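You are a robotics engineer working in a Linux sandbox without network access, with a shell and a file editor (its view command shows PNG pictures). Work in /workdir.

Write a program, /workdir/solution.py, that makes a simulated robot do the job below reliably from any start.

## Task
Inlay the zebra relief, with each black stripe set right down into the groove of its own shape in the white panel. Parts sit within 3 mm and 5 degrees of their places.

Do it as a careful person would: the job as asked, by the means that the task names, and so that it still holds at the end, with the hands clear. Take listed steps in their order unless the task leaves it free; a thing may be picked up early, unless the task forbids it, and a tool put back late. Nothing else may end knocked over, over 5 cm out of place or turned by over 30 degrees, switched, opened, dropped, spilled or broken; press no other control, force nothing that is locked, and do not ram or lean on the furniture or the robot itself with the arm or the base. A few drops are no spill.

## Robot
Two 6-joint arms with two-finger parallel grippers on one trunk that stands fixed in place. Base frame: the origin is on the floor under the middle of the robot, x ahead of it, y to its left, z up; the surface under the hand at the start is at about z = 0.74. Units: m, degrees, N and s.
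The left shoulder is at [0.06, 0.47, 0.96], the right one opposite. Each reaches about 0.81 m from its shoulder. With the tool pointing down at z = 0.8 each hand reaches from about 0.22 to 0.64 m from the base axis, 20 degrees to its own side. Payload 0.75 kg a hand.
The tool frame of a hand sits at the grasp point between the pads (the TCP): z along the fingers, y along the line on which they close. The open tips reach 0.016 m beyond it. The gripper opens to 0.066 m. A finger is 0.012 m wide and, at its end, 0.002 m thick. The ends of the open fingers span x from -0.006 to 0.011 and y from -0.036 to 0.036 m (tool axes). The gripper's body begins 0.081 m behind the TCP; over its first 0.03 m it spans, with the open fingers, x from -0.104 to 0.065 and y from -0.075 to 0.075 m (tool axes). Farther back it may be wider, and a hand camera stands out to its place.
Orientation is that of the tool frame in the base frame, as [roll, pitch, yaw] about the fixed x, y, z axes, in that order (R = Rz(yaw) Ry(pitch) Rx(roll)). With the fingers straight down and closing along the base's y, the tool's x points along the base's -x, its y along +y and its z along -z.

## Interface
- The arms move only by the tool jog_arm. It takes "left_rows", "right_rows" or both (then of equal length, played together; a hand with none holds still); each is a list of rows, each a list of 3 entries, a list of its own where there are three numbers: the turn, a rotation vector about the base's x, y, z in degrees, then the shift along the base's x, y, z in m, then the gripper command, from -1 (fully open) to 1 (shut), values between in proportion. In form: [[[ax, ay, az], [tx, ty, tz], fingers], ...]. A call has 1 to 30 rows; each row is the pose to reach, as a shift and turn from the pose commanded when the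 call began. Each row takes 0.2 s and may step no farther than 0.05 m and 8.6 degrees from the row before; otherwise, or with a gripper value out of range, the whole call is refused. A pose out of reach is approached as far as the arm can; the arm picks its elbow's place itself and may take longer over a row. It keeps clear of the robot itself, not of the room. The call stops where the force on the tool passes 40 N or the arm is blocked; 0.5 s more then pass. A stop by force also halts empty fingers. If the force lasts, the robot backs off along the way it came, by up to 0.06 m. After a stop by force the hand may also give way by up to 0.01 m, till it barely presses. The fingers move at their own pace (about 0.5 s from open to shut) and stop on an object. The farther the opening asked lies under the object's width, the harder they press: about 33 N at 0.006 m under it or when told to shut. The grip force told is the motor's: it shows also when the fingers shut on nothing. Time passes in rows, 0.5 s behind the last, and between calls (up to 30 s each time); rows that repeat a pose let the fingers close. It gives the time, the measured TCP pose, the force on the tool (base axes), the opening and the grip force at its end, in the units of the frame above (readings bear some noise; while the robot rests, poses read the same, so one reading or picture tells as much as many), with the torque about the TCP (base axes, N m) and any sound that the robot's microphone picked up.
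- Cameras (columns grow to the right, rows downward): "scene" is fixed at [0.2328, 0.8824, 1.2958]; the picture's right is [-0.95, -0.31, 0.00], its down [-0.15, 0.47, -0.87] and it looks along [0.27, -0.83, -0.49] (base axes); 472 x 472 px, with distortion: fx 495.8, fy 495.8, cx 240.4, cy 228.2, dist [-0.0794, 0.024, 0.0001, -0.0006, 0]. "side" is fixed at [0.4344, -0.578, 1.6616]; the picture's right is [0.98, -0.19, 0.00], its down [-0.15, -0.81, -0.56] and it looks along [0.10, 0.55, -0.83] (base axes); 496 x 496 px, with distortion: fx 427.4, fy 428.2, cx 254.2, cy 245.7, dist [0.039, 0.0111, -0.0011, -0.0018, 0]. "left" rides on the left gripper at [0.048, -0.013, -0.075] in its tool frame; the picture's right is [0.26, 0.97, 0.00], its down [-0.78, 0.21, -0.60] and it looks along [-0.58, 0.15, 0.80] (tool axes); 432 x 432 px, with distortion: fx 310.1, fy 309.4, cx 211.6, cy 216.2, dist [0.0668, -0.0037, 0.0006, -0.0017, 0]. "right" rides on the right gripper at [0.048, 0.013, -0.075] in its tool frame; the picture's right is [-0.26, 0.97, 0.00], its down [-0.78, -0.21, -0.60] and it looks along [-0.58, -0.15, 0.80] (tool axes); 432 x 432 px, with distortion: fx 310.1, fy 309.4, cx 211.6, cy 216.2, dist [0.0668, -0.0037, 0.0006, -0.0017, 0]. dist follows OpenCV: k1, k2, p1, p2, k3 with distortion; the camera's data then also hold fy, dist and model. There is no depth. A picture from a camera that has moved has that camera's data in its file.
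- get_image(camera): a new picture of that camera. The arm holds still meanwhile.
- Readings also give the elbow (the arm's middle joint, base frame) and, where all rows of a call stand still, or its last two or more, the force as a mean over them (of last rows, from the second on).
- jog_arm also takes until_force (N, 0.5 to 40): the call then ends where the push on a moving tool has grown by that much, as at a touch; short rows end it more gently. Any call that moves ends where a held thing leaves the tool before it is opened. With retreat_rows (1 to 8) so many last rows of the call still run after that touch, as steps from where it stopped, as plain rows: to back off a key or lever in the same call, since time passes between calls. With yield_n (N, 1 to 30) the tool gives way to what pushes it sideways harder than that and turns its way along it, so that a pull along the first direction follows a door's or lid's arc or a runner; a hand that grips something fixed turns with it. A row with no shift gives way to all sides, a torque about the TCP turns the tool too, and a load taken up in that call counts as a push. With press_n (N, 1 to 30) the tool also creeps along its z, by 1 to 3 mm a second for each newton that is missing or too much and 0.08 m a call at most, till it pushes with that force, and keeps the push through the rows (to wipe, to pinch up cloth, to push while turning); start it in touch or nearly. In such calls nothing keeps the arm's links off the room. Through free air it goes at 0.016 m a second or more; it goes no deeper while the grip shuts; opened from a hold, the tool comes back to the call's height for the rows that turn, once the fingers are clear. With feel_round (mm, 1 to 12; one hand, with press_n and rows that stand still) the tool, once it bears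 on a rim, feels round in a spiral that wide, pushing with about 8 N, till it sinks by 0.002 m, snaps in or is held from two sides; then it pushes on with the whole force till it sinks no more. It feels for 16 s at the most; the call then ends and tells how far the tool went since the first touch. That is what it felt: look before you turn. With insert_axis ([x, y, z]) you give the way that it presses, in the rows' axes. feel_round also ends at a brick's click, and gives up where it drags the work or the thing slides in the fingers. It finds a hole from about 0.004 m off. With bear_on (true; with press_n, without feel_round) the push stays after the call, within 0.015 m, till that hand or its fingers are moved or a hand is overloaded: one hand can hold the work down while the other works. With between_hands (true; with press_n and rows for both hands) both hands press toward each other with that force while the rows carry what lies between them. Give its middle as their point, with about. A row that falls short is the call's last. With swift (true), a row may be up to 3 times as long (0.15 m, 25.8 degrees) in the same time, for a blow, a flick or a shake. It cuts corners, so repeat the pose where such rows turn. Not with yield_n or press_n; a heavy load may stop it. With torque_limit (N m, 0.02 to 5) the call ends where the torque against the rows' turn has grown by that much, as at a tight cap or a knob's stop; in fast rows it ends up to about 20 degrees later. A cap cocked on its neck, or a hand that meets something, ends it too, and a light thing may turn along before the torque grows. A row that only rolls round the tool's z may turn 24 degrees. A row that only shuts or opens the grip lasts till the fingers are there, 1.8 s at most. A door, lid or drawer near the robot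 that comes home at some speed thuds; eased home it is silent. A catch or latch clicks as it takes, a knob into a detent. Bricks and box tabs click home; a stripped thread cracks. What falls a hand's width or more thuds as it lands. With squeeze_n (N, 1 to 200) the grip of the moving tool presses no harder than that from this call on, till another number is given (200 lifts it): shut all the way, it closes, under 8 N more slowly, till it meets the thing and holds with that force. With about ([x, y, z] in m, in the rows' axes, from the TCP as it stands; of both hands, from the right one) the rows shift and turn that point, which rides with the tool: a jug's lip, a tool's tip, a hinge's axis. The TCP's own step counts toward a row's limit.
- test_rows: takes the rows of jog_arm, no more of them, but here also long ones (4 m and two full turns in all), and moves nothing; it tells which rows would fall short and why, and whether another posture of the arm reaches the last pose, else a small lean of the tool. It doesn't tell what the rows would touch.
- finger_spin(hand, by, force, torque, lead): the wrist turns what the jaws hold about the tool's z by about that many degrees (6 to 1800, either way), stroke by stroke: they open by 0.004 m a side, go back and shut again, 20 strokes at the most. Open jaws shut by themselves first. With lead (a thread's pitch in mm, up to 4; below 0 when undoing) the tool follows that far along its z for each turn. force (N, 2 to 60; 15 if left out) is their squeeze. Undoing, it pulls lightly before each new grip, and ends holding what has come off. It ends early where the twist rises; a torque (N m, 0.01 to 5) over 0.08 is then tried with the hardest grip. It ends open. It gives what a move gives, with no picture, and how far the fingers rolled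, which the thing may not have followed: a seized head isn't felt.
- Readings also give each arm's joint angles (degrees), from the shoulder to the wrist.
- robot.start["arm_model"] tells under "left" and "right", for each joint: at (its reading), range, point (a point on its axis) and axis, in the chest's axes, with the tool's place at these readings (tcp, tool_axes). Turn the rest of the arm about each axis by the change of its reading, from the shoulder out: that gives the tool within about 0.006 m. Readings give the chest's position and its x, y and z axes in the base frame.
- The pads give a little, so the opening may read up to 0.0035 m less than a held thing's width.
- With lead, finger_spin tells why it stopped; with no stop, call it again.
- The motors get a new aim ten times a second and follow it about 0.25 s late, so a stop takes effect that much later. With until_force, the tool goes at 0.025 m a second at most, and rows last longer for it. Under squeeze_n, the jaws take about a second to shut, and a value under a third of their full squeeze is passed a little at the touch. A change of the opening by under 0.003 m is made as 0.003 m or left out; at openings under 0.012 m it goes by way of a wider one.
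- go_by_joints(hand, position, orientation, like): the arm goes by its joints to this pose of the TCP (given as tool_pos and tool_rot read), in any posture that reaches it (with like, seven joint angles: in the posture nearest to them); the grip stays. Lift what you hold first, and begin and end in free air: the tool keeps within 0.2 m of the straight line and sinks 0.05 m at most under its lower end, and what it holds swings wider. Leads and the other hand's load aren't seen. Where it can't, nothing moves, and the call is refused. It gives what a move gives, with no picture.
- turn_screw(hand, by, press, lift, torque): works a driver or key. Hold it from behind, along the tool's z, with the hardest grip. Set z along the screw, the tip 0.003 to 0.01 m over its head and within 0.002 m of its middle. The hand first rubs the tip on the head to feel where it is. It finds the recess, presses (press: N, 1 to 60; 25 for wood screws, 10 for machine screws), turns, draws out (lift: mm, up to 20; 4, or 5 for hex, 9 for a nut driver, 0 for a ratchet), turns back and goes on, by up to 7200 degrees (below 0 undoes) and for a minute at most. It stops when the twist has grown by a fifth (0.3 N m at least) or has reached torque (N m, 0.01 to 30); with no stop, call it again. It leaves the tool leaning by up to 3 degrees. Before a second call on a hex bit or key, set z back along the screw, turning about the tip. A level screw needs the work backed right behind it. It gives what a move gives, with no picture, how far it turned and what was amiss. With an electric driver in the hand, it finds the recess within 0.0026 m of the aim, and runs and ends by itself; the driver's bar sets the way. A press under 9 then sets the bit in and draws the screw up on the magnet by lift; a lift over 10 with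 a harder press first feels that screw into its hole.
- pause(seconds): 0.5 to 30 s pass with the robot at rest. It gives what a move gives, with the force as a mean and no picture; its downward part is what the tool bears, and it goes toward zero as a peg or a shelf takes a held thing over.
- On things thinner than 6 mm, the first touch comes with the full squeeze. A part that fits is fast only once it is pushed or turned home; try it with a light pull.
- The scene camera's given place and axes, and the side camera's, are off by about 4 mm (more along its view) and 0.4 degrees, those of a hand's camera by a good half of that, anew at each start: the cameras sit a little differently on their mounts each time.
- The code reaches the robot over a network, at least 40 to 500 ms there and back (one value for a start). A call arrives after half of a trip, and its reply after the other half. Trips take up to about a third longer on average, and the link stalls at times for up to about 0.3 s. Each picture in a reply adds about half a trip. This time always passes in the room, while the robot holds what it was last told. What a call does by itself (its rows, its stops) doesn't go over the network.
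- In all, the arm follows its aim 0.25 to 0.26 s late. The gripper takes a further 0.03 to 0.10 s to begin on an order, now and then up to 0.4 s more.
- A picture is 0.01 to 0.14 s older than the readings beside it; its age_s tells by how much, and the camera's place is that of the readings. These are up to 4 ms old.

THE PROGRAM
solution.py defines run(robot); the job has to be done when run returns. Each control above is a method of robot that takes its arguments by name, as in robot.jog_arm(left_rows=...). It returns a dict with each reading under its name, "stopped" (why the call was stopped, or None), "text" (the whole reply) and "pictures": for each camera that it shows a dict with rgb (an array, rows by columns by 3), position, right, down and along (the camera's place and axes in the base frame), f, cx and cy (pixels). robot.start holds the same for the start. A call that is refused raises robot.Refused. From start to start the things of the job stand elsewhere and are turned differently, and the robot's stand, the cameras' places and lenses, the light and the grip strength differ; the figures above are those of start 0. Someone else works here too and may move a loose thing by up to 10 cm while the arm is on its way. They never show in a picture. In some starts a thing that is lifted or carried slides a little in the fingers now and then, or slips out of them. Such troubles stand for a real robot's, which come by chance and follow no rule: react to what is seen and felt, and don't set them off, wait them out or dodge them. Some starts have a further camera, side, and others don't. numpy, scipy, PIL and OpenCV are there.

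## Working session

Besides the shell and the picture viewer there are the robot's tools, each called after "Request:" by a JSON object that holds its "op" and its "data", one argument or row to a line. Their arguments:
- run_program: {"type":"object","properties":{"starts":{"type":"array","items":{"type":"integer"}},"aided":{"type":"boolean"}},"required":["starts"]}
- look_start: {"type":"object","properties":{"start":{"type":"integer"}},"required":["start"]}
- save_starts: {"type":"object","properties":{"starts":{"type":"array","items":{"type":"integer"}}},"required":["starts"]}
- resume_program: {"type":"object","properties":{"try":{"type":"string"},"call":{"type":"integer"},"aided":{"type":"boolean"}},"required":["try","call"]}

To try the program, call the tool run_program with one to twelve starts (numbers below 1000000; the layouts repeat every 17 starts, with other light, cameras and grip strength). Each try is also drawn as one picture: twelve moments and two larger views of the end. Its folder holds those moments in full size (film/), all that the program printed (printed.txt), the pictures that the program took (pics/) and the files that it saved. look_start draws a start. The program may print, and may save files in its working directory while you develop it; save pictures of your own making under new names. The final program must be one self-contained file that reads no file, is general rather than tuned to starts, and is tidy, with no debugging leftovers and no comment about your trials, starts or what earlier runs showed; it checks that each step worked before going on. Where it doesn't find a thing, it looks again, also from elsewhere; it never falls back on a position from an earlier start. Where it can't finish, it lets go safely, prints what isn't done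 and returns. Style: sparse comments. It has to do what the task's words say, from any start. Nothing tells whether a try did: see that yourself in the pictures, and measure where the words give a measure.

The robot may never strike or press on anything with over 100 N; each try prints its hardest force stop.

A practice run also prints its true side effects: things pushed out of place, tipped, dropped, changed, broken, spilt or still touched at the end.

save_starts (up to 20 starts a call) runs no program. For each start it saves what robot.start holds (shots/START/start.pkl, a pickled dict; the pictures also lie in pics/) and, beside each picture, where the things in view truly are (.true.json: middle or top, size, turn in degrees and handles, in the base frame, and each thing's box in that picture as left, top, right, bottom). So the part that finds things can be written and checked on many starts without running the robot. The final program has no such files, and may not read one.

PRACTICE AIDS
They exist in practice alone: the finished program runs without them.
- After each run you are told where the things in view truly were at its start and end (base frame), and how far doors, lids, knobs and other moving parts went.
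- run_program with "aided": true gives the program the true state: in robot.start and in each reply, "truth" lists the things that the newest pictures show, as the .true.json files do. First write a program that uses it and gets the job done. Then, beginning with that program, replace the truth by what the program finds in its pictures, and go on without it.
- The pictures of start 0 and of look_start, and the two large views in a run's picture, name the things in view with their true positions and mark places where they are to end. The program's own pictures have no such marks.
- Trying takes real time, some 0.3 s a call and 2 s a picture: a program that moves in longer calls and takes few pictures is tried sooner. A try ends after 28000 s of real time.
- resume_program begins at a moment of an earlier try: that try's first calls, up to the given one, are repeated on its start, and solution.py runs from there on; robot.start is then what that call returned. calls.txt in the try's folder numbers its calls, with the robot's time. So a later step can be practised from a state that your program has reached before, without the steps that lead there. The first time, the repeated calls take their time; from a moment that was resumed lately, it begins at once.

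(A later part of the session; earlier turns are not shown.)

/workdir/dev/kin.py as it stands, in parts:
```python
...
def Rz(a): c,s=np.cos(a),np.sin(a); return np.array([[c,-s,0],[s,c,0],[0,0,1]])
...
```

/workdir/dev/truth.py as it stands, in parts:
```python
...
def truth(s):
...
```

View /workdir/view/t.png

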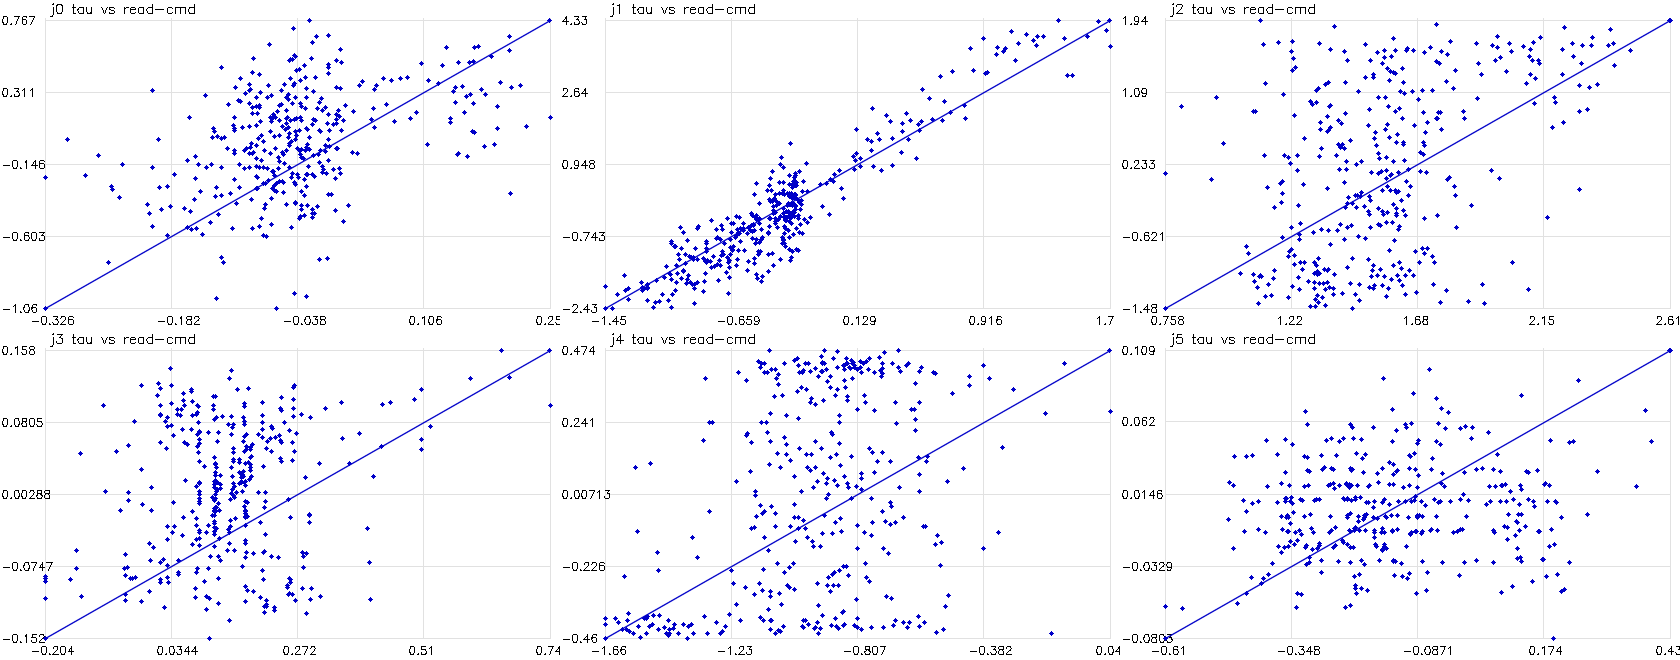

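```bash
cd /workdir; ls; ls dev runs; cat solution.py; cat dev/kin.py
```

```text
dev
pics
runs
shots
solution.py
start0
view
dev:
c1.pkl
c1.py
c2.py
h1.py
kin.py
m1.py
m2.pkl
m2.py
m3.pkl
m3.py
m4.pkl
m4.py
m5.pkl
m5.py
mont.py
mv.py
plot.py
poly.pkl
reach.py
rect0.npy
truth.py
vis0.py

runs:
002_start7
003_start7
004_start7
006_start7
007_start7
import numpy as np, pickle
from scipy.spatial.transform import Rotation as Rot
UP,FORE,HAND,OFF=0.3059,0.300,0.1997,np.radians(11.31)
def Rz(a): c,s=np.cos(a),np.sin(a); return np.array([[c,-s,0],[s,c,0],[0,0,1]])
def Ry(a): c,s=np.cos(a),np.sin(a); return np.array([[c,0,s],[0,1,0],[-s,0,c]])
def Rx(a): c,s=np.cos(a),np.sin(a); return np.array([[1,0,0],[0,c,-s],[0,s,c]])
SG={'left':-1,'right':1}
def shoulder(side): return np.array([0.06,-0.47*SG[side],0.96])
def fk(side,q):
    s=SG[side]; A=Rz(s*q[0])
    W=shoulder(side)+A@(UP*np.array([np.sin(q[1]+OFF),0,np.cos(q[1]+OFF)])+FORE*np.array([np.sin(q[1]+q[2]),0,np.cos(q[1]+q[2])]))
    R=A@Ry(q[1]+q[2])@Rz(s*q[3])@Ry(q[4])@Rz(s*q[5])
    return W+HAND*R[:,2],R
def ik(side,p,R):
    s=SG[side]; w=p-HAND*R[:,2]-shoulder(side); d=np.linalg.norm(w)
    if d>=UP+FORE: return None
    az=np.arctan2(w[1],w[0]); el=np.arctan2(np.hypot(w[0],w[1]),w[2])
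    a=np.arccos((UP**2+d*d-FORE**2)/(2*UP*d)); b=np.arccos((FORE**2+d*d-UP**2)/(2*FORE*d))
    q1=el-a-OFF; f=el+b
    M=(Rz(az)@Ry(f)).T@R
    return np.array([s*az,q1,f-q1,s*np.arctan2(M[1,2],M[0,2]),np.arccos(M[2,2]),s*np.arctan2(M[2,1],-M[2,0])])
def tool(yaw,lean=0): return Rz(np.radians(yaw))@Ry(np.radians(180-lean))
def rpy(v): return Rot.from_euler('xyz',v,degrees=True).as_matrix()
def rv(R): return Rot.from_matrix(R).as_rotvec(degrees=True)
def qread(r,side): return np.radians(np.delete(r[side+'_joint angles'],2))
class Arm:
    def __init__(s, robot, side, log):
        s.r=robot; s.side=side; s.last=robot.start; s.log=log
        s.p,s.R=s.meas(); s.g=-1; s.q=ik(side,s.p,s.R)
    def meas(s): return np.array(s.last[s.side+'_tool_pos']), rpy(s.last[s.side+'_tool_rot'])
    def play(s,qs,**kw):
        for i in range(0,len(qs),30):
            rows=[]
            for q in qs[i:i+30]:
                p,R=fk(s.side,q); rows.append([list(rv(R@s.R.T)),list(p-s.p),s.g])
            s.last=s.r.jog_arm(**{s.side+'_rows':rows},**kw)
            s.p,s.R,s.q=p,R,q
        mp,mR=s.meas()
        print(s.side[0],s.p.round(3),np.degrees(s.q).round(0),'e',((mp-s.p)*1000).round(1),'dq',np.degrees(ik(s.side,mp,mR)-s.q).round(2),s.last[s.side+'_wrist_force'],s.last['stopped'],'SHORT' if 'short' in s.last['text'] else '')
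    def goq(s,q,g=None,tail=None,**kw):
        if g is not None: s.g=g
        n=1
        while True:
            qs=[s.q+(q-s.q)*k/n for k in range(n+1)]; P=[fk(s.side,x) for x in qs]
            if all(np.linalg.norm(a[0]-b[0])<0.04 and np.linalg.norm(rv(a[1]@b[1].T))<8 for a,b in zip(P,P[1:])): break
            n+=1
        s.play(qs[1:]+([q] if tail is None else [q+t for t in tail]),**kw)
    def go(s,p,R,g=None,**kw):
        q=ik(s.side,np.array(p,float),R)
        if q is None or abs(q[5])>3 or q[4]>2.15 or q[2]<0.4: print('skip',p,q if q is None else np.degrees(q)); return False
        s.goq(q,g,**kw); return True
    def snap(s,tag,cam=None):
        r=s.r.get_image(camera=cam or s.side)
        s.log.append(dict(tag=tag,cam=cam or s.side,pic=r['pictures'][cam or s.side],read=s.last,q=s.q.copy(),side=s.side)); return r
def run(robot):
    import io,contextlib
    log=[]; out=[]
    L=Arm(robot,'left',log); R=Arm(robot,'right',log)
    R.go([0.30,-0.35,1.0],tool(0))
    L.go([0.45,0.09,0.83],tool(-10,0),0.5)
    q0=L.q.copy()
    with contextlib.redirect_stdout(io.StringIO()):
      for j in range(6):
        st=np.radians([0.08,0.2,0.2,0.15,0.15,0.15][j])
        for k in list(range(1,13))+list(range(11,-13,-1))+list(range(-11,1)):
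            q=q0.copy(); q[j]+=k*st
            L.play([q]); out.append(('j',j,q,L.last))
      p0,R0=fk('left',q0)
      for j in range(3):
        for k in list(range(1,17))+list(range(15,-1,-1)):
            p=p0.copy(); p[j]-=k*0.0007*(1 if j<2 else 2)
            L.play([ik('left',p,R0)]); out.append(('c',j,L.q,L.last))
    pickle.dump(out,open('log.pkl','wb'))
import numpy as np, pickle
from scipy.spatial.transform import Rotation as Rot
UP,FORE,HAND,OFF=0.3059,0.300,0.1997,np.radians(11.31)
def Rz(a): c,s=np.cos(a),np.sin(a); return np.array([[c,-s,0],[s,c,0],[0,0,1]])
def Ry(a): c,s=np.cos(a),np.sin(a); return np.array([[c,0,s],[0,1,0],[-s,0,c]])
def Rx(a): c,s=np.cos(a),np.sin(a); return np.array([[1,0,0],[0,c,-s],[0,s,c]])
SG={'left':-1,'right':1}
def shoulder(side): return np.array([0.06,-0.47*SG[side],0.96])
def fk(side,q):
    s=SG[side]; A=Rz(s*q[0])
    W=shoulder(side)+A@(UP*np.array([np.sin(q[1]+OFF),0,np.cos(q[1]+OFF)])+FORE*np.array([np.sin(q[1]+q[2]),0,np.cos(q[1]+q[2])]))
    R=A@Ry(q[1]+q[2])@Rz(s*q[3])@Ry(q[4])@Rz(s*q[5])
    return W+HAND*R[:,2],R
def ik(side,p,R):
    s=SG[side]; w=p-HAND*R[:,2]-shoulder(side); d=np.linalg.norm(w)
    if d>=UP+FORE: return None
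    az=np.arctan2(w[1],w[0]); el=np.arctan2(np.hypot(w[0],w[1]),w[2])
    a=np.arccos((UP**2+d*d-FORE**2)/(2*UP*d)); b=np.arccos((FORE**2+d*d-UP**2)/(2*FORE*d))
    q1=el-a-OFF; f=el+b
    M=(Rz(az)@Ry(f)).T@R
    return np.array([s*az,q1,f-q1,s*np.arctan2(M[1,2],M[0,2]),np.arccos(M[2,2]),s*np.arctan2(M[2,1],-M[2,0])])
def tool(yaw,lean=0): return Rz(np.radians(yaw))@Ry(np.radians(180-lean))
def rpy(v): return Rot.from_euler('xyz',v,degrees=True).as_matrix()
def rv(R): return Rot.from_matrix(R).as_rotvec(degrees=True)
def qread(r,side): return np.radians(np.delete(r[side+'_joint angles'],2))
class Arm:
    def __init__(s, robot, side, log):
        s.r=robot; s.side=side; s.last=robot.start; s.log=log
        s.p,s.R=s.meas(); s.g=-1; s.q=ik(side,s.p,s.R)
    def meas(s): return np.array(s.last[s.side+'_tool_pos']), rpy(s.last[s.side+'_tool_rot'])
    def play(s,qs,**kw):
        for i in range(0,len(qs),30):
            rows=[]
            for q in qs[i:i+30]:
                p,R=fk(s.side,q); rows.append([list(rv(R@s.R.T)),list(p-s.p),s.g])
            s.last=s.r.jog_arm(**{s.side+'_rows':rows},**kw)
            s.p,s.R,s.q=p,R,q
        mp,mR=s.meas()
        print(s.side[0],s.p.round(3),np.degrees(s.q).round(0),'e',((mp-s.p)*1000).round(1),'dq',np.degrees(ik(s.side,mp,mR)-s.q).round(2),s.last[s.side+'_wrist_force'],s.last['stopped'],'SHORT' if 'short' in s.last['text'] else '')
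    def goq(s,q,g=None,tail=None,**kw):
        if g is not None: s.g=g
        n=1
        while True:
            qs=[s.q+(q-s.q)*k/n for k in range(n+1)]; P=[fk(s.side,x) for x in qs]
            if all(np.linalg.norm(a[0]-b[0])<0.04 and np.linalg.norm(rv(a[1]@b[1].T))<8 for a,b in zip(P,P[1:])): break
            n+=1
        s.play(qs[1:]+([q] if tail is None else [q+t for t in tail]),**kw)
    def go(s,p,R,g=None,**kw):
        q=ik(s.side,np.array(p,float),R)
        if q is None or abs(q[5])>3 or q[4]>2.15 or q[2]<0.4: print('skip',p,q if q is None else np.degrees(q)); return False
        s.goq(q,g,**kw); return True
    def snap(s,tag,cam=None):
        r=s.r.get_image(camera=cam or s.side)
        s.log.append(dict(tag=tag,cam=cam or s.side,pic=r['pictures'][cam or s.side],read=s.last,q=s.q.copy(),side=s.side)); return r
```

```bash
cd /workdir; cat dev/vis0.py dev/m2.py dev/m5.py dev/truth.py dev/mont.py dev/plot.py dev/reach.py
```

```text
import numpy as np, cv2, pickle, json
from scipy.spatial.transform import Rotation as Rot
from scipy import ndimage as ndi
def T_of(R,p):
    T=np.eye(4); T[:3,:3]=R; T[:3,3]=p; return T
def inv(T): return T_of(T[:3,:3].T,-T[:3,:3].T@T[:3,3])
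def app(T,P): return P@T[:3,:3].T+T[:3,3]
def expT(x): return T_of(Rot.from_rotvec(x[:3]).as_matrix(),x[3:])
class View:
    def __init__(s,pic):
        s.rgb=pic['rgb']; s.f=np.array([pic['f'],pic.get('fy',pic['f'])]); s.c=np.array([pic['cx'],pic['cy']]); s.d=np.array(pic.get('dist',np.zeros(5)),float)
        R=np.column_stack([pic['right'],pic['down'],pic['along']]); u,_,vt=np.linalg.svd(R)
        s.T=T_of(u@vt,pic['position']); s.h,s.w=s.rgb.shape[:2]
        s.blue=s.rgb[:,:,2].astype(np.float32)
    def proj(s,P):
        z=np.maximum(P[...,2],1e-3); x=np.clip(P[...,0]/z,-2,2); y=np.clip(P[...,1]/z,-2,2); r=x*x+y*y; k1,k2,p1,p2,k3=s.d
        g=1+r*(k1+r*(k2+r*k3))
        return np.stack([x*g+2*p1*x*y+p2*(r+2*x*x),y*g+p1*(r+2*y*y)+2*p2*x*y],-1)*s.f+s.c
    def rays(s,uv):
        K=np.array([[s.f[0],0,s.c[0]],[0,s.f[1],s.c[1]],[0,0,1]])
        p=cv2.undistortPoints(np.asarray(uv,float).reshape(-1,1,2),K,s.d).reshape(-1,2)
        return np.c_[p,np.ones(len(p))]
    def inside(s,uv,m=0): return (uv[...,0]>=m)&(uv[...,1]>=m)&(uv[...,0]<=s.w-1-m)&(uv[...,1]<=s.h-1-m)
def samp(img,uv): return ndi.map_coordinates(img,[uv[...,1],uv[...,0]],order=1,mode='nearest')
def rect(v,Tcp,res=0.0005,ext=(0.135,0.17),img=None):
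    X,Y=np.meshgrid(np.arange(-ext[0],ext[0],res),np.arange(-ext[1],ext[1],res),indexing='ij')
    uv=v.proj(app(Tcp,np.stack([X,Y,0*X],-1))).astype(np.float32)
    return cv2.remap(v.rgb if img is None else img,uv[...,0],uv[...,1],cv2.INTER_LINEAR)
def edges(v,Tcp,P,N,r):
    uv=v.proj(app(Tcp,P)); Tn=np.c_[-N[:,1],N[:,0],0*N[:,0]]
    t=v.proj(app(Tcp,P+1e-4*Tn))-uv; n=np.c_[t[:,1],-t[:,0]]; n/=np.linalg.norm(n,axis=1,keepdims=True)+1e-12
    n*=np.sign(((v.proj(app(Tcp,P+1e-4*N))-uv)*n).sum(1))[:,None]
    s=np.arange(-r-2,r+2.01,0.5); S=uv[:,None]+s[None,:,None]*n[:,None]
    B=samp(v.blue,S); g=(B[:,4:]-B[:,:-4]); hi=B[:,4:]
    sc=g[:,1:-1]*(g[:,1:-1]>=g[:,2:])*(g[:,1:-1]>g[:,:-2])*(hi[:,1:-1]>50)*(g[:,1:-1]>0.2*hi[:,1:-1])
    ss=s[3:-3]; k=np.argmax(sc*np.exp(-0.5*(ss/r)**2),1); i=np.arange(len(k))
    a,b,c=g[i,k],g[i,k+1],g[i,k+2]; off=ss[k]+0.5*0.5*(a-c)/np.minimum(a-2*b+c,-1e-6)
    E=uv+off[:,None]*n
    dark=samp(v.rgb.max(2).astype(np.float32),E-4*n)
    ok=(sc[i,k]>0)&v.inside(E,3)&v.inside(uv,3)&(dark>45)
    return E,n,ok
def solve(v,Tcp,P,E,n,c,prior=None):
    for it in range(4):
        Q=app(Tcp,P); res=((v.proj(Q)-E)*n).sum(1)
        J=np.stack([(((v.proj(app(expT(1e-6*e),Q))-E)*n).sum(1)-res)/1e-6 for e in np.eye(6)],1)
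        w=1/(1+(res/c)**2)
        H=J.T@(J*w[:,None])+np.diag([1e2]*3+[1e3]*3); Tcp=expT(-np.linalg.solve(H,J.T@(w*res)))@Tcp
    return Tcp,res
def track(v,Tcp,P,N,rs=(25,18,12,8,5,3,3)):
    for r in rs:
        E,n,ok=edges(v,Tcp,P,N,r)
        if ok.sum()<20: return Tcp,9,0
        Tcp,res=solve(v,Tcp,P[ok],E[ok],n[ok],max(0.5,r/5))
    return Tcp,np.median(np.abs(res)),(np.abs(res)<1).sum()
import sys; sys.path.insert(0,'dev')
from vis0 import *; from mont import *
from kin import rv
def resample(c,step):
    c=np.vstack([c,c[:1]]); s=np.r_[0,np.cumsum(np.linalg.norm(np.diff(c,axis=0),axis=1))]
    t=np.linspace(0,s[-1],int(round(s[-1]/step)),endpoint=False); return np.c_[np.interp(t,s,c[:,0]),np.interp(t,s,c[:,1])]
def normals(c,sig=1.0):
    c=ndi.gaussian_filter1d(c,sig,axis=0,mode='wrap'); t=np.roll(c,-1,0)-np.roll(c,1,0); t/=np.linalg.norm(t,axis=1,keepdims=True)
    return np.c_[t[:,1],-t[:,0]]
def ccw(c): return c if (c[:,0]*np.roll(c[:,1],-1)-c[:,1]*np.roll(c[:,0],-1)).sum()>0 else c[::-1]
z=lambda a:np.c_[a,np.zeros(len(a))]
t=np.linspace(-0.98,0.98,100)[:,None]
BP=np.vstack([np.c_[0*t+0.115,0.15*t],np.c_[0*t-0.115,0.15*t],np.c_[0.115*t,0*t+0.15],np.c_[0.115*t,0*t-0.15]])
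BN=np.repeat([[-1,0],[1,0],[0,-1],[0,1]],100,0).astype(float)
def model(C): return z(np.vstack(C+[BP])),z(np.vstack([normals(c) for c in C]+[BN]))
if __name__=='__main__':
    r=np.load('dev/rect0.npy'); m=(r[:,:,2]<140).astype(np.uint8); m[:55]=0; m[-55:]=0; m[:,:55]=0; m[:,-55:]=0
    cs,_=cv2.findContours(m,cv2.RETR_EXTERNAL,cv2.CHAIN_APPROX_NONE)
    C=[ccw(resample(ndi.gaussian_filter1d(c[:,0,::-1]*0.0005-[0.135,0.17],2,axis=0,mode='wrap'),0.001)) for c in cs if len(c)>50]
    sizes=np.array([[0.019,0.05],[0.053,0.091],[0.023,0.094],[0.077,0.091],[0.122,0.059],[0.064,0.026],[0.052,0.024],[0.05,0.021],[0.148,0.026],[0.086,0.034],[0.091,0.019],[0.06,0.049],[0.109,0.019]])
    cen=np.array([[.07,.122],[.047,.1],[.047,.052],[.047,-.01],[.065,-.07],[.085,-.08],[.017,-.105],[-.023,.104],[-.022,-.057],[-.054,.087],[-.06,-.025],[-.075,-.1],[-.09,.037]])
    C=[min(C,key=lambda c:np.linalg.norm((c.min(0)+c.max(0))/2-k)) for k in cen]
    V=[]
    for l in pickle.load(open('runs/003_start7/log.pkl','rb')):
        if l[1] in('left','right') and l[0]!='g': V.append(View(l[2]['pictures'][l[1]]))
    for l in pickle.load(open('runs/004_start7/log.pkl','rb')):
        if l['tag'] in('far','top','fr','str'): V.append(View(l['pic']))
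    Tp=T_of(np.eye(3),[0.542,0.055,0.762]); P,N=model(C)
    good=[]
    for i,v in enumerate(V):
        best=None
        for dx in (0,-.008,.008):
            for dy in (0,-.008,.008):
                T,m,n=track(v,inv(v.T)@Tp@T_of(np.eye(3),[dx,dy,0]),P[::4],N[::4])
                if best is None or n>best[2]: best=(T,m,n)
        T,m,n=best; v.Tcp=T; D=Tp@inv(T)
        print(i,round(m,2),n,((D[:3,3]-v.T[:3,3])*1000).round(1),rv(D[:3,:3]@v.T[:3,:3].T).round(1))
        if n>60 and m<1.5: good.append(v)
    pickle.dump((C,good),open('dev/m2.pkl','wb'))
import sys; sys.path.insert(0,'dev')
from m2 import *
from scipy.optimize import least_squares
from scipy.sparse import lil_matrix
C,V=pickle.load(open('dev/m4.pkl','rb')); C=[c*1000 for c in C]
NN=[5,9,8,11,12,6,5,5,12,7,8,6,9]
px=lambda u,v:np.array([(575-v)/5,(750-u)/5])
ends=[((105,112),(103,360)),((285,112),(96,552)),((464,112),(533,579)),((640,112),(994,547)),((1403,264),(816,101)),((1008,107),(1311,90)),((1403,452),(1146,531)),((102,726),(354,686)),((1403,645),(667,660)),((101,907),(522,772)),((646,866),(1103,905)),((1403,854),(1107,1062)),((287,1036),(834,1055))]
def segd(Pt,Q):
    a=Q; b=np.roll(Q,-1,0); d=b-a; t=np.clip(((Pt[:,None]-a)*d).sum(2)/(d*d).sum(1),0,1)
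    e=Pt[:,None]-a-t[...,None]*d; k=np.argmin((e**2).sum(2),1); ee=e[np.arange(len(Pt)),k]
    return np.linalg.norm(ee,axis=1)*np.sign(d[k,1]*ee[:,0]-d[k,0]*ee[:,1])
def line(c,n):
    s=np.r_[0,np.cumsum(np.linalg.norm(np.diff(c,axis=0),axis=1))]; t=np.linspace(0,s[-1],n); return np.c_[np.interp(t,s,c[:,0]),np.interp(t,s,c[:,1])]
def outline(nodes,g):
    t=np.gradient(nodes,axis=0); t/=np.linalg.norm(t,axis=1,keepdims=True); n=np.c_[-t[:,1],t[:,0]]
    h=np.linspace(g[0],g[1],len(nodes))
    c=np.vstack([nodes[0]-t[0]*g[4],nodes[0]-t[0]*g[2],nodes,nodes[-1]+t[-1]*g[6],nodes[-1]+t[-1]*g[8]])
    h=np.r_[g[5],g[3],h,g[7],g[9]]; n=np.vstack([n[0],n[0],n,n[-1],n[-1]])
    return np.vstack([c-h[:,None]*n,(c+h[:,None]*n)[::-1]])
N0=[]
for c,e,n in zip(C,ends,NN):
    i,j=[np.argmin(np.linalg.norm(c-px(*k),axis=1)) for k in e]; c=np.roll(c,-i,0); j=(j-i)%len(c)
    m=(line(c[22:j-16],n)+line(c[j+16:-22][::-1],n))/2; N0.append(m)
g=np.array([8.7,5.7,3,7,4.5,4,2.3,4.5,3.5,2.5])
out=[]
for c,m in zip(C,N0):
    f=lambda x:np.r_[segd(c,outline(x[10:].reshape(-1,2),x[:10])),0.3*np.diff(np.linalg.norm(np.diff(x[10:].reshape(-1,2),axis=0),axis=1))]
    s=least_squares(f,np.r_[g,m.ravel()]); print(np.std(s.fun).round(3),np.abs(s.fun).max().round(2),s.x[:10].round(2),np.linalg.norm(np.diff(s.x[10:].reshape(-1,2),axis=0),axis=1).round(1)); out.append(s.x)
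g=np.median([x[:10] for x in out],0); print(g.round(2))
nodes=[]
for c,x in zip(C,out):
    f=lambda x:np.r_[segd(c,outline(x.reshape(-1,2),g)),0.1*np.diff(np.linalg.norm(np.diff(x.reshape(-1,2),axis=0),axis=1))]
    s=least_squares(f,x[10:]); print(np.std(s.fun).round(3),np.abs(s.fun).max().round(2),end='; '); nodes.append(s.x.reshape(-1,2))
pickle.dump((g,nodes),open('dev/m5.pkl','wb'))
import json,glob,numpy as np
sizes=[[0.019,0.05],[0.053,0.091],[0.023,0.094],[0.077,0.091],[0.122,0.059],[0.064,0.026],[0.052,0.024],[0.05,0.021],[0.148,0.026],[0.086,0.034],[0.091,0.019],[0.06,0.049],[0.109,0.019]]
def truth(s):
    T={}
    for f in glob.glob(f'shots/{s}/pics/*.true.json'):
        for t in json.load(open(f))['things']:
            if t['name']=='zebra stripe':
                k=int(np.argmin(np.abs(np.array(sizes)-t['size'][:2]).sum(1))); T[k]=t
            else: T[t['name']]=t
    return T
import cv2,numpy as np
def mont(ims,path,cols=5,size=400,labels=None):
    out=[]
    for i,im in enumerate(ims):
        im=cv2.resize(im,(size,int(size*im.shape[0]/im.shape[1])),interpolation=cv2.INTER_AREA if size<im.shape[1] else cv2.INTER_CUBIC).copy()
        if im.ndim==2: im=cv2.cvtColor(im,cv2.COLOR_GRAY2BGR)
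        cv2.putText(im,str(labels[i] if labels is not None else i),(5,18),0,0.55,(0,255,255),2)
        out.append(im)
    while len(out)%cols: out.append(np.zeros_like(out[0]))
    cv2.imwrite(path,np.vstack([np.hstack(out[i:i+cols]) for i in range(0,len(out),cols)]))
import cv2,numpy as np
COL=[(200,0,0),(0,140,0),(0,0,220),(0,160,200),(180,0,180),(160,160,0),(0,0,0)]
def plot(series,title='',w=560,h=330,dots=True):
    im=np.full((h,w,3),255,np.uint8)
    X=np.concatenate([s[0] for s in series]); Y=np.concatenate([s[1] for s in series])
    x0,x1,y0,y1=X.min(),X.max()+1e-9,Y.min(),Y.max()+1e-9
    f=lambda x,y:np.c_[45+(np.asarray(x)-x0)/(x1-x0)*(w-55),h-22-(np.asarray(y)-y0)/(y1-y0)*(h-42)]
    for t in np.linspace(0,1,5):
        p=f([x0+t*(x1-x0)],[y0+t*(y1-y0)])[0].astype(int)
        cv2.line(im,(p[0],18),(p[0],h-22),(225,)*3); cv2.line(im,(45,p[1]),(w-10,p[1]),(225,)*3)
        cv2.putText(im,'%.3g'%(x0+t*(x1-x0)),(p[0]-15,h-6),0,0.38,(0,0,0)); cv2.putText(im,'%.3g'%(y0+t*(y1-y0)),(1,p[1]+4),0,0.38,(0,0,0))
    for i,s in enumerate(series):
        p=f(s[0],s[1]); cv2.polylines(im,[(p*16).astype(np.int32)],False,COL[i%7],1,cv2.LINE_AA,4)
        if dots:
            for q in p: cv2.circle(im,tuple(q.astype(int)),2,COL[i%7],-1)
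    cv2.putText(im,title,(50,13),0,0.45,(0,0,0)); return im
def grid(ims,path,cols=3):
    ims=list(ims)
    while len(ims)%cols: ims.append(np.full_like(ims[0],255))
    cv2.imwrite(path,np.vstack([np.hstack(ims[i:i+cols]) for i in range(0,len(ims),cols)]))
import sys; sys.path.insert(0,'dev')
from kin import *
import json,glob
g,nodes=pickle.load(open('dev/m5.pkl','rb')); nodes=[n/1000 for n in nodes]
def grips(k):
    m=nodes[k]; out=[]
    for i in range(len(m)-1):
        c=(m[i]+m[i+1])/2; t=m[i+1]-m[i]; out.append((i,c,np.degrees(np.arctan2(t[1],t[0])),np.linalg.norm(c-m.mean(0))))
    return out
def minlean(side,c,ang,z,D=0.592):
    for l in np.arange(0,70,1):
        for a in (0,180):
            R=tool(ang+a,l); w=np.r_[c,z]-HAND*R[:,2]-shoulder(side)
            if np.linalg.norm(w)<D: return int(l)
    return 99
if __name__=='__main__':
  for P in [(0.542,0.105),(0.542,0.055),(0.492,0.105)]:
    print(P)
    for k in range(13):
        print(' ',k,'LLRLRRRLLLRRR'[k],' | '.join(side[0]+' '+' '.join('%d'%minlean(side,c+P,a,0.78)+('' if d<0.02 else '*') for i,c,a,d in grips(k) if d<0.04) for side in SG))
  for s in range(17):
    T={}
    for f in glob.glob(f'shots/{s}/pics/*.true.json'):
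        for t in json.load(open(f))['things']: T[tuple(t['size'])]=t
    sizes=[[0.019,0.05],[0.053,0.091],[0.023,0.094],[0.077,0.091],[0.122,0.059],[0.064,0.026],[0.052,0.024],[0.05,0.021],[0.148,0.026],[0.086,0.034],[0.091,0.019],[0.06,0.049],[0.109,0.019]]
    o=[]
    for k in range(13):
        t=T[tuple(sizes[k])]; psi=t['yaw']+90; R2=Rz(np.radians(psi))[:2,:2]; mid=(nodes[k].max(0)+nodes[k].min(0))/2
        side='left' if t['centre'][1]>0.05 else 'right'
        o.append(min(minlean(side,R2@(c-mid)+t['centre'][:2],a+psi,0.76) for i,c,a,d in grips(k) if d<0.025))
    P=T[(0.3,0.23,0.022)]['centre']; lf=T.get((0.42,0.193,0.265))
    print(s,P[:2],o,lf and (round(lf['centre'][0]-P[0],3),round(lf['centre'][1]-P[1],3),lf['yaw']))
```

View /workdir/start0/pics/000_scene.png

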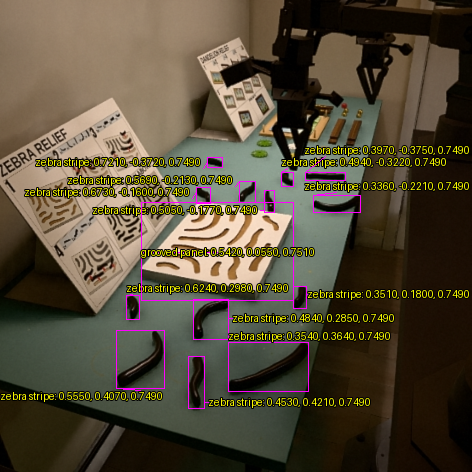

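```bash
cd /workdir; cat > dev/lay.py <<'E'
import sys; sys.path.insert(0,'dev')
import numpy as np, cv2, pickle
from truth import truth
from kin import Rz
g,nodes=pickle.load(open('dev/m5.pkl','rb'))
def outline(nodes,g):
    t=np.gradient(nodes,axis=0); t/=np.linalg.norm(t,axis=1,keepdims=True); n=np.c_[-t[:,1],t[:,0]]
    h=np.linspace(g[0],g[1],len(nodes))
    c=np.vstack([nodes[0]-t[0]*g[4],nodes[0]-t[0]*g[2],nodes,nodes[-1]+t[-1]*g[6],nodes[-1]+t[-1]*g[8]])
    h=np.r_[g[5],g[3],h,g[7],g[9]]; n=np.vstack([n[0],n[0],n,n[-1],n[-1]])
    return np.vstack([c-h[:,None]*n,(c+h[:,None]*n)[::-1]])
O=[outline(n,g)/1000 for n in nodes]
S=480
def px(P): P=np.asarray(P); return np.c_[(0.56-P[:,1])*S,(0.86-P[:,0])*S]
ims=[]
for s in range(17):
    T=truth(s); im=np.full((int(0.66*S),int(1.14*S),3),235,np.uint8)
    for sy in (0.47,-0.47):
        c=px([[0.06,sy]])[0]; cv2.circle(im,tuple(c.astype(int)),int(0.59*S),(180,180,255),1)
    for k,t in T.items():
        R=Rz(np.radians(t['yaw']+90))[:2,:2]
        if isinstance(k,int):
            o=O[k]-(O[k].max(0)+O[k].min(0))/2
            cv2.fillPoly(im,[(px(o@R.T+t['centre'][:2])*16).astype(np.int32)],(0,0,0),cv2.LINE_AA,4)
            cv2.putText(im,str(k),tuple((px([t['centre'][:2]])[0]+[6,-4]).astype(int)),0,0.4,(0,0,255))
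        else:
            b=np.array([[1,1],[1,-1],[-1,-1],[-1,1]])*np.array(t['size'][:2])[::-1]/2
            cv2.polylines(im,[px(b@R.T+t['centre'][:2]).astype(np.int32)],True,(200,0,0) if 'panel' in k else (0,150,0))
            if 'panel' in k:
                for o in O: cv2.polylines(im,[px(o+t['centre'][:2]).astype(np.int32)],True,(100,150,200))
    cv2.putText(im,str(s),(5,18),0,0.6,(0,0,0),2); cv2.rectangle(im,(0,0),(im.shape[1]-1,im.shape[0]-1),(0,0,0))
    ims.append(im)
    if s==0: print({k:(t['centre'],t['size'],t['yaw']) for k,t in T.items() if not isinstance(k,int)})
ims.append(ims[0]*0)
cv2.imwrite('view/t.png',np.vstack([np.hstack(ims[i:i+3]) for i in range(0,18,3)]))
E
python dev/lay.py
```

```text
{'grooved panel': ([0.542, 0.055, 0.751], [0.3, 0.23, 0.022], -90.0)}
```

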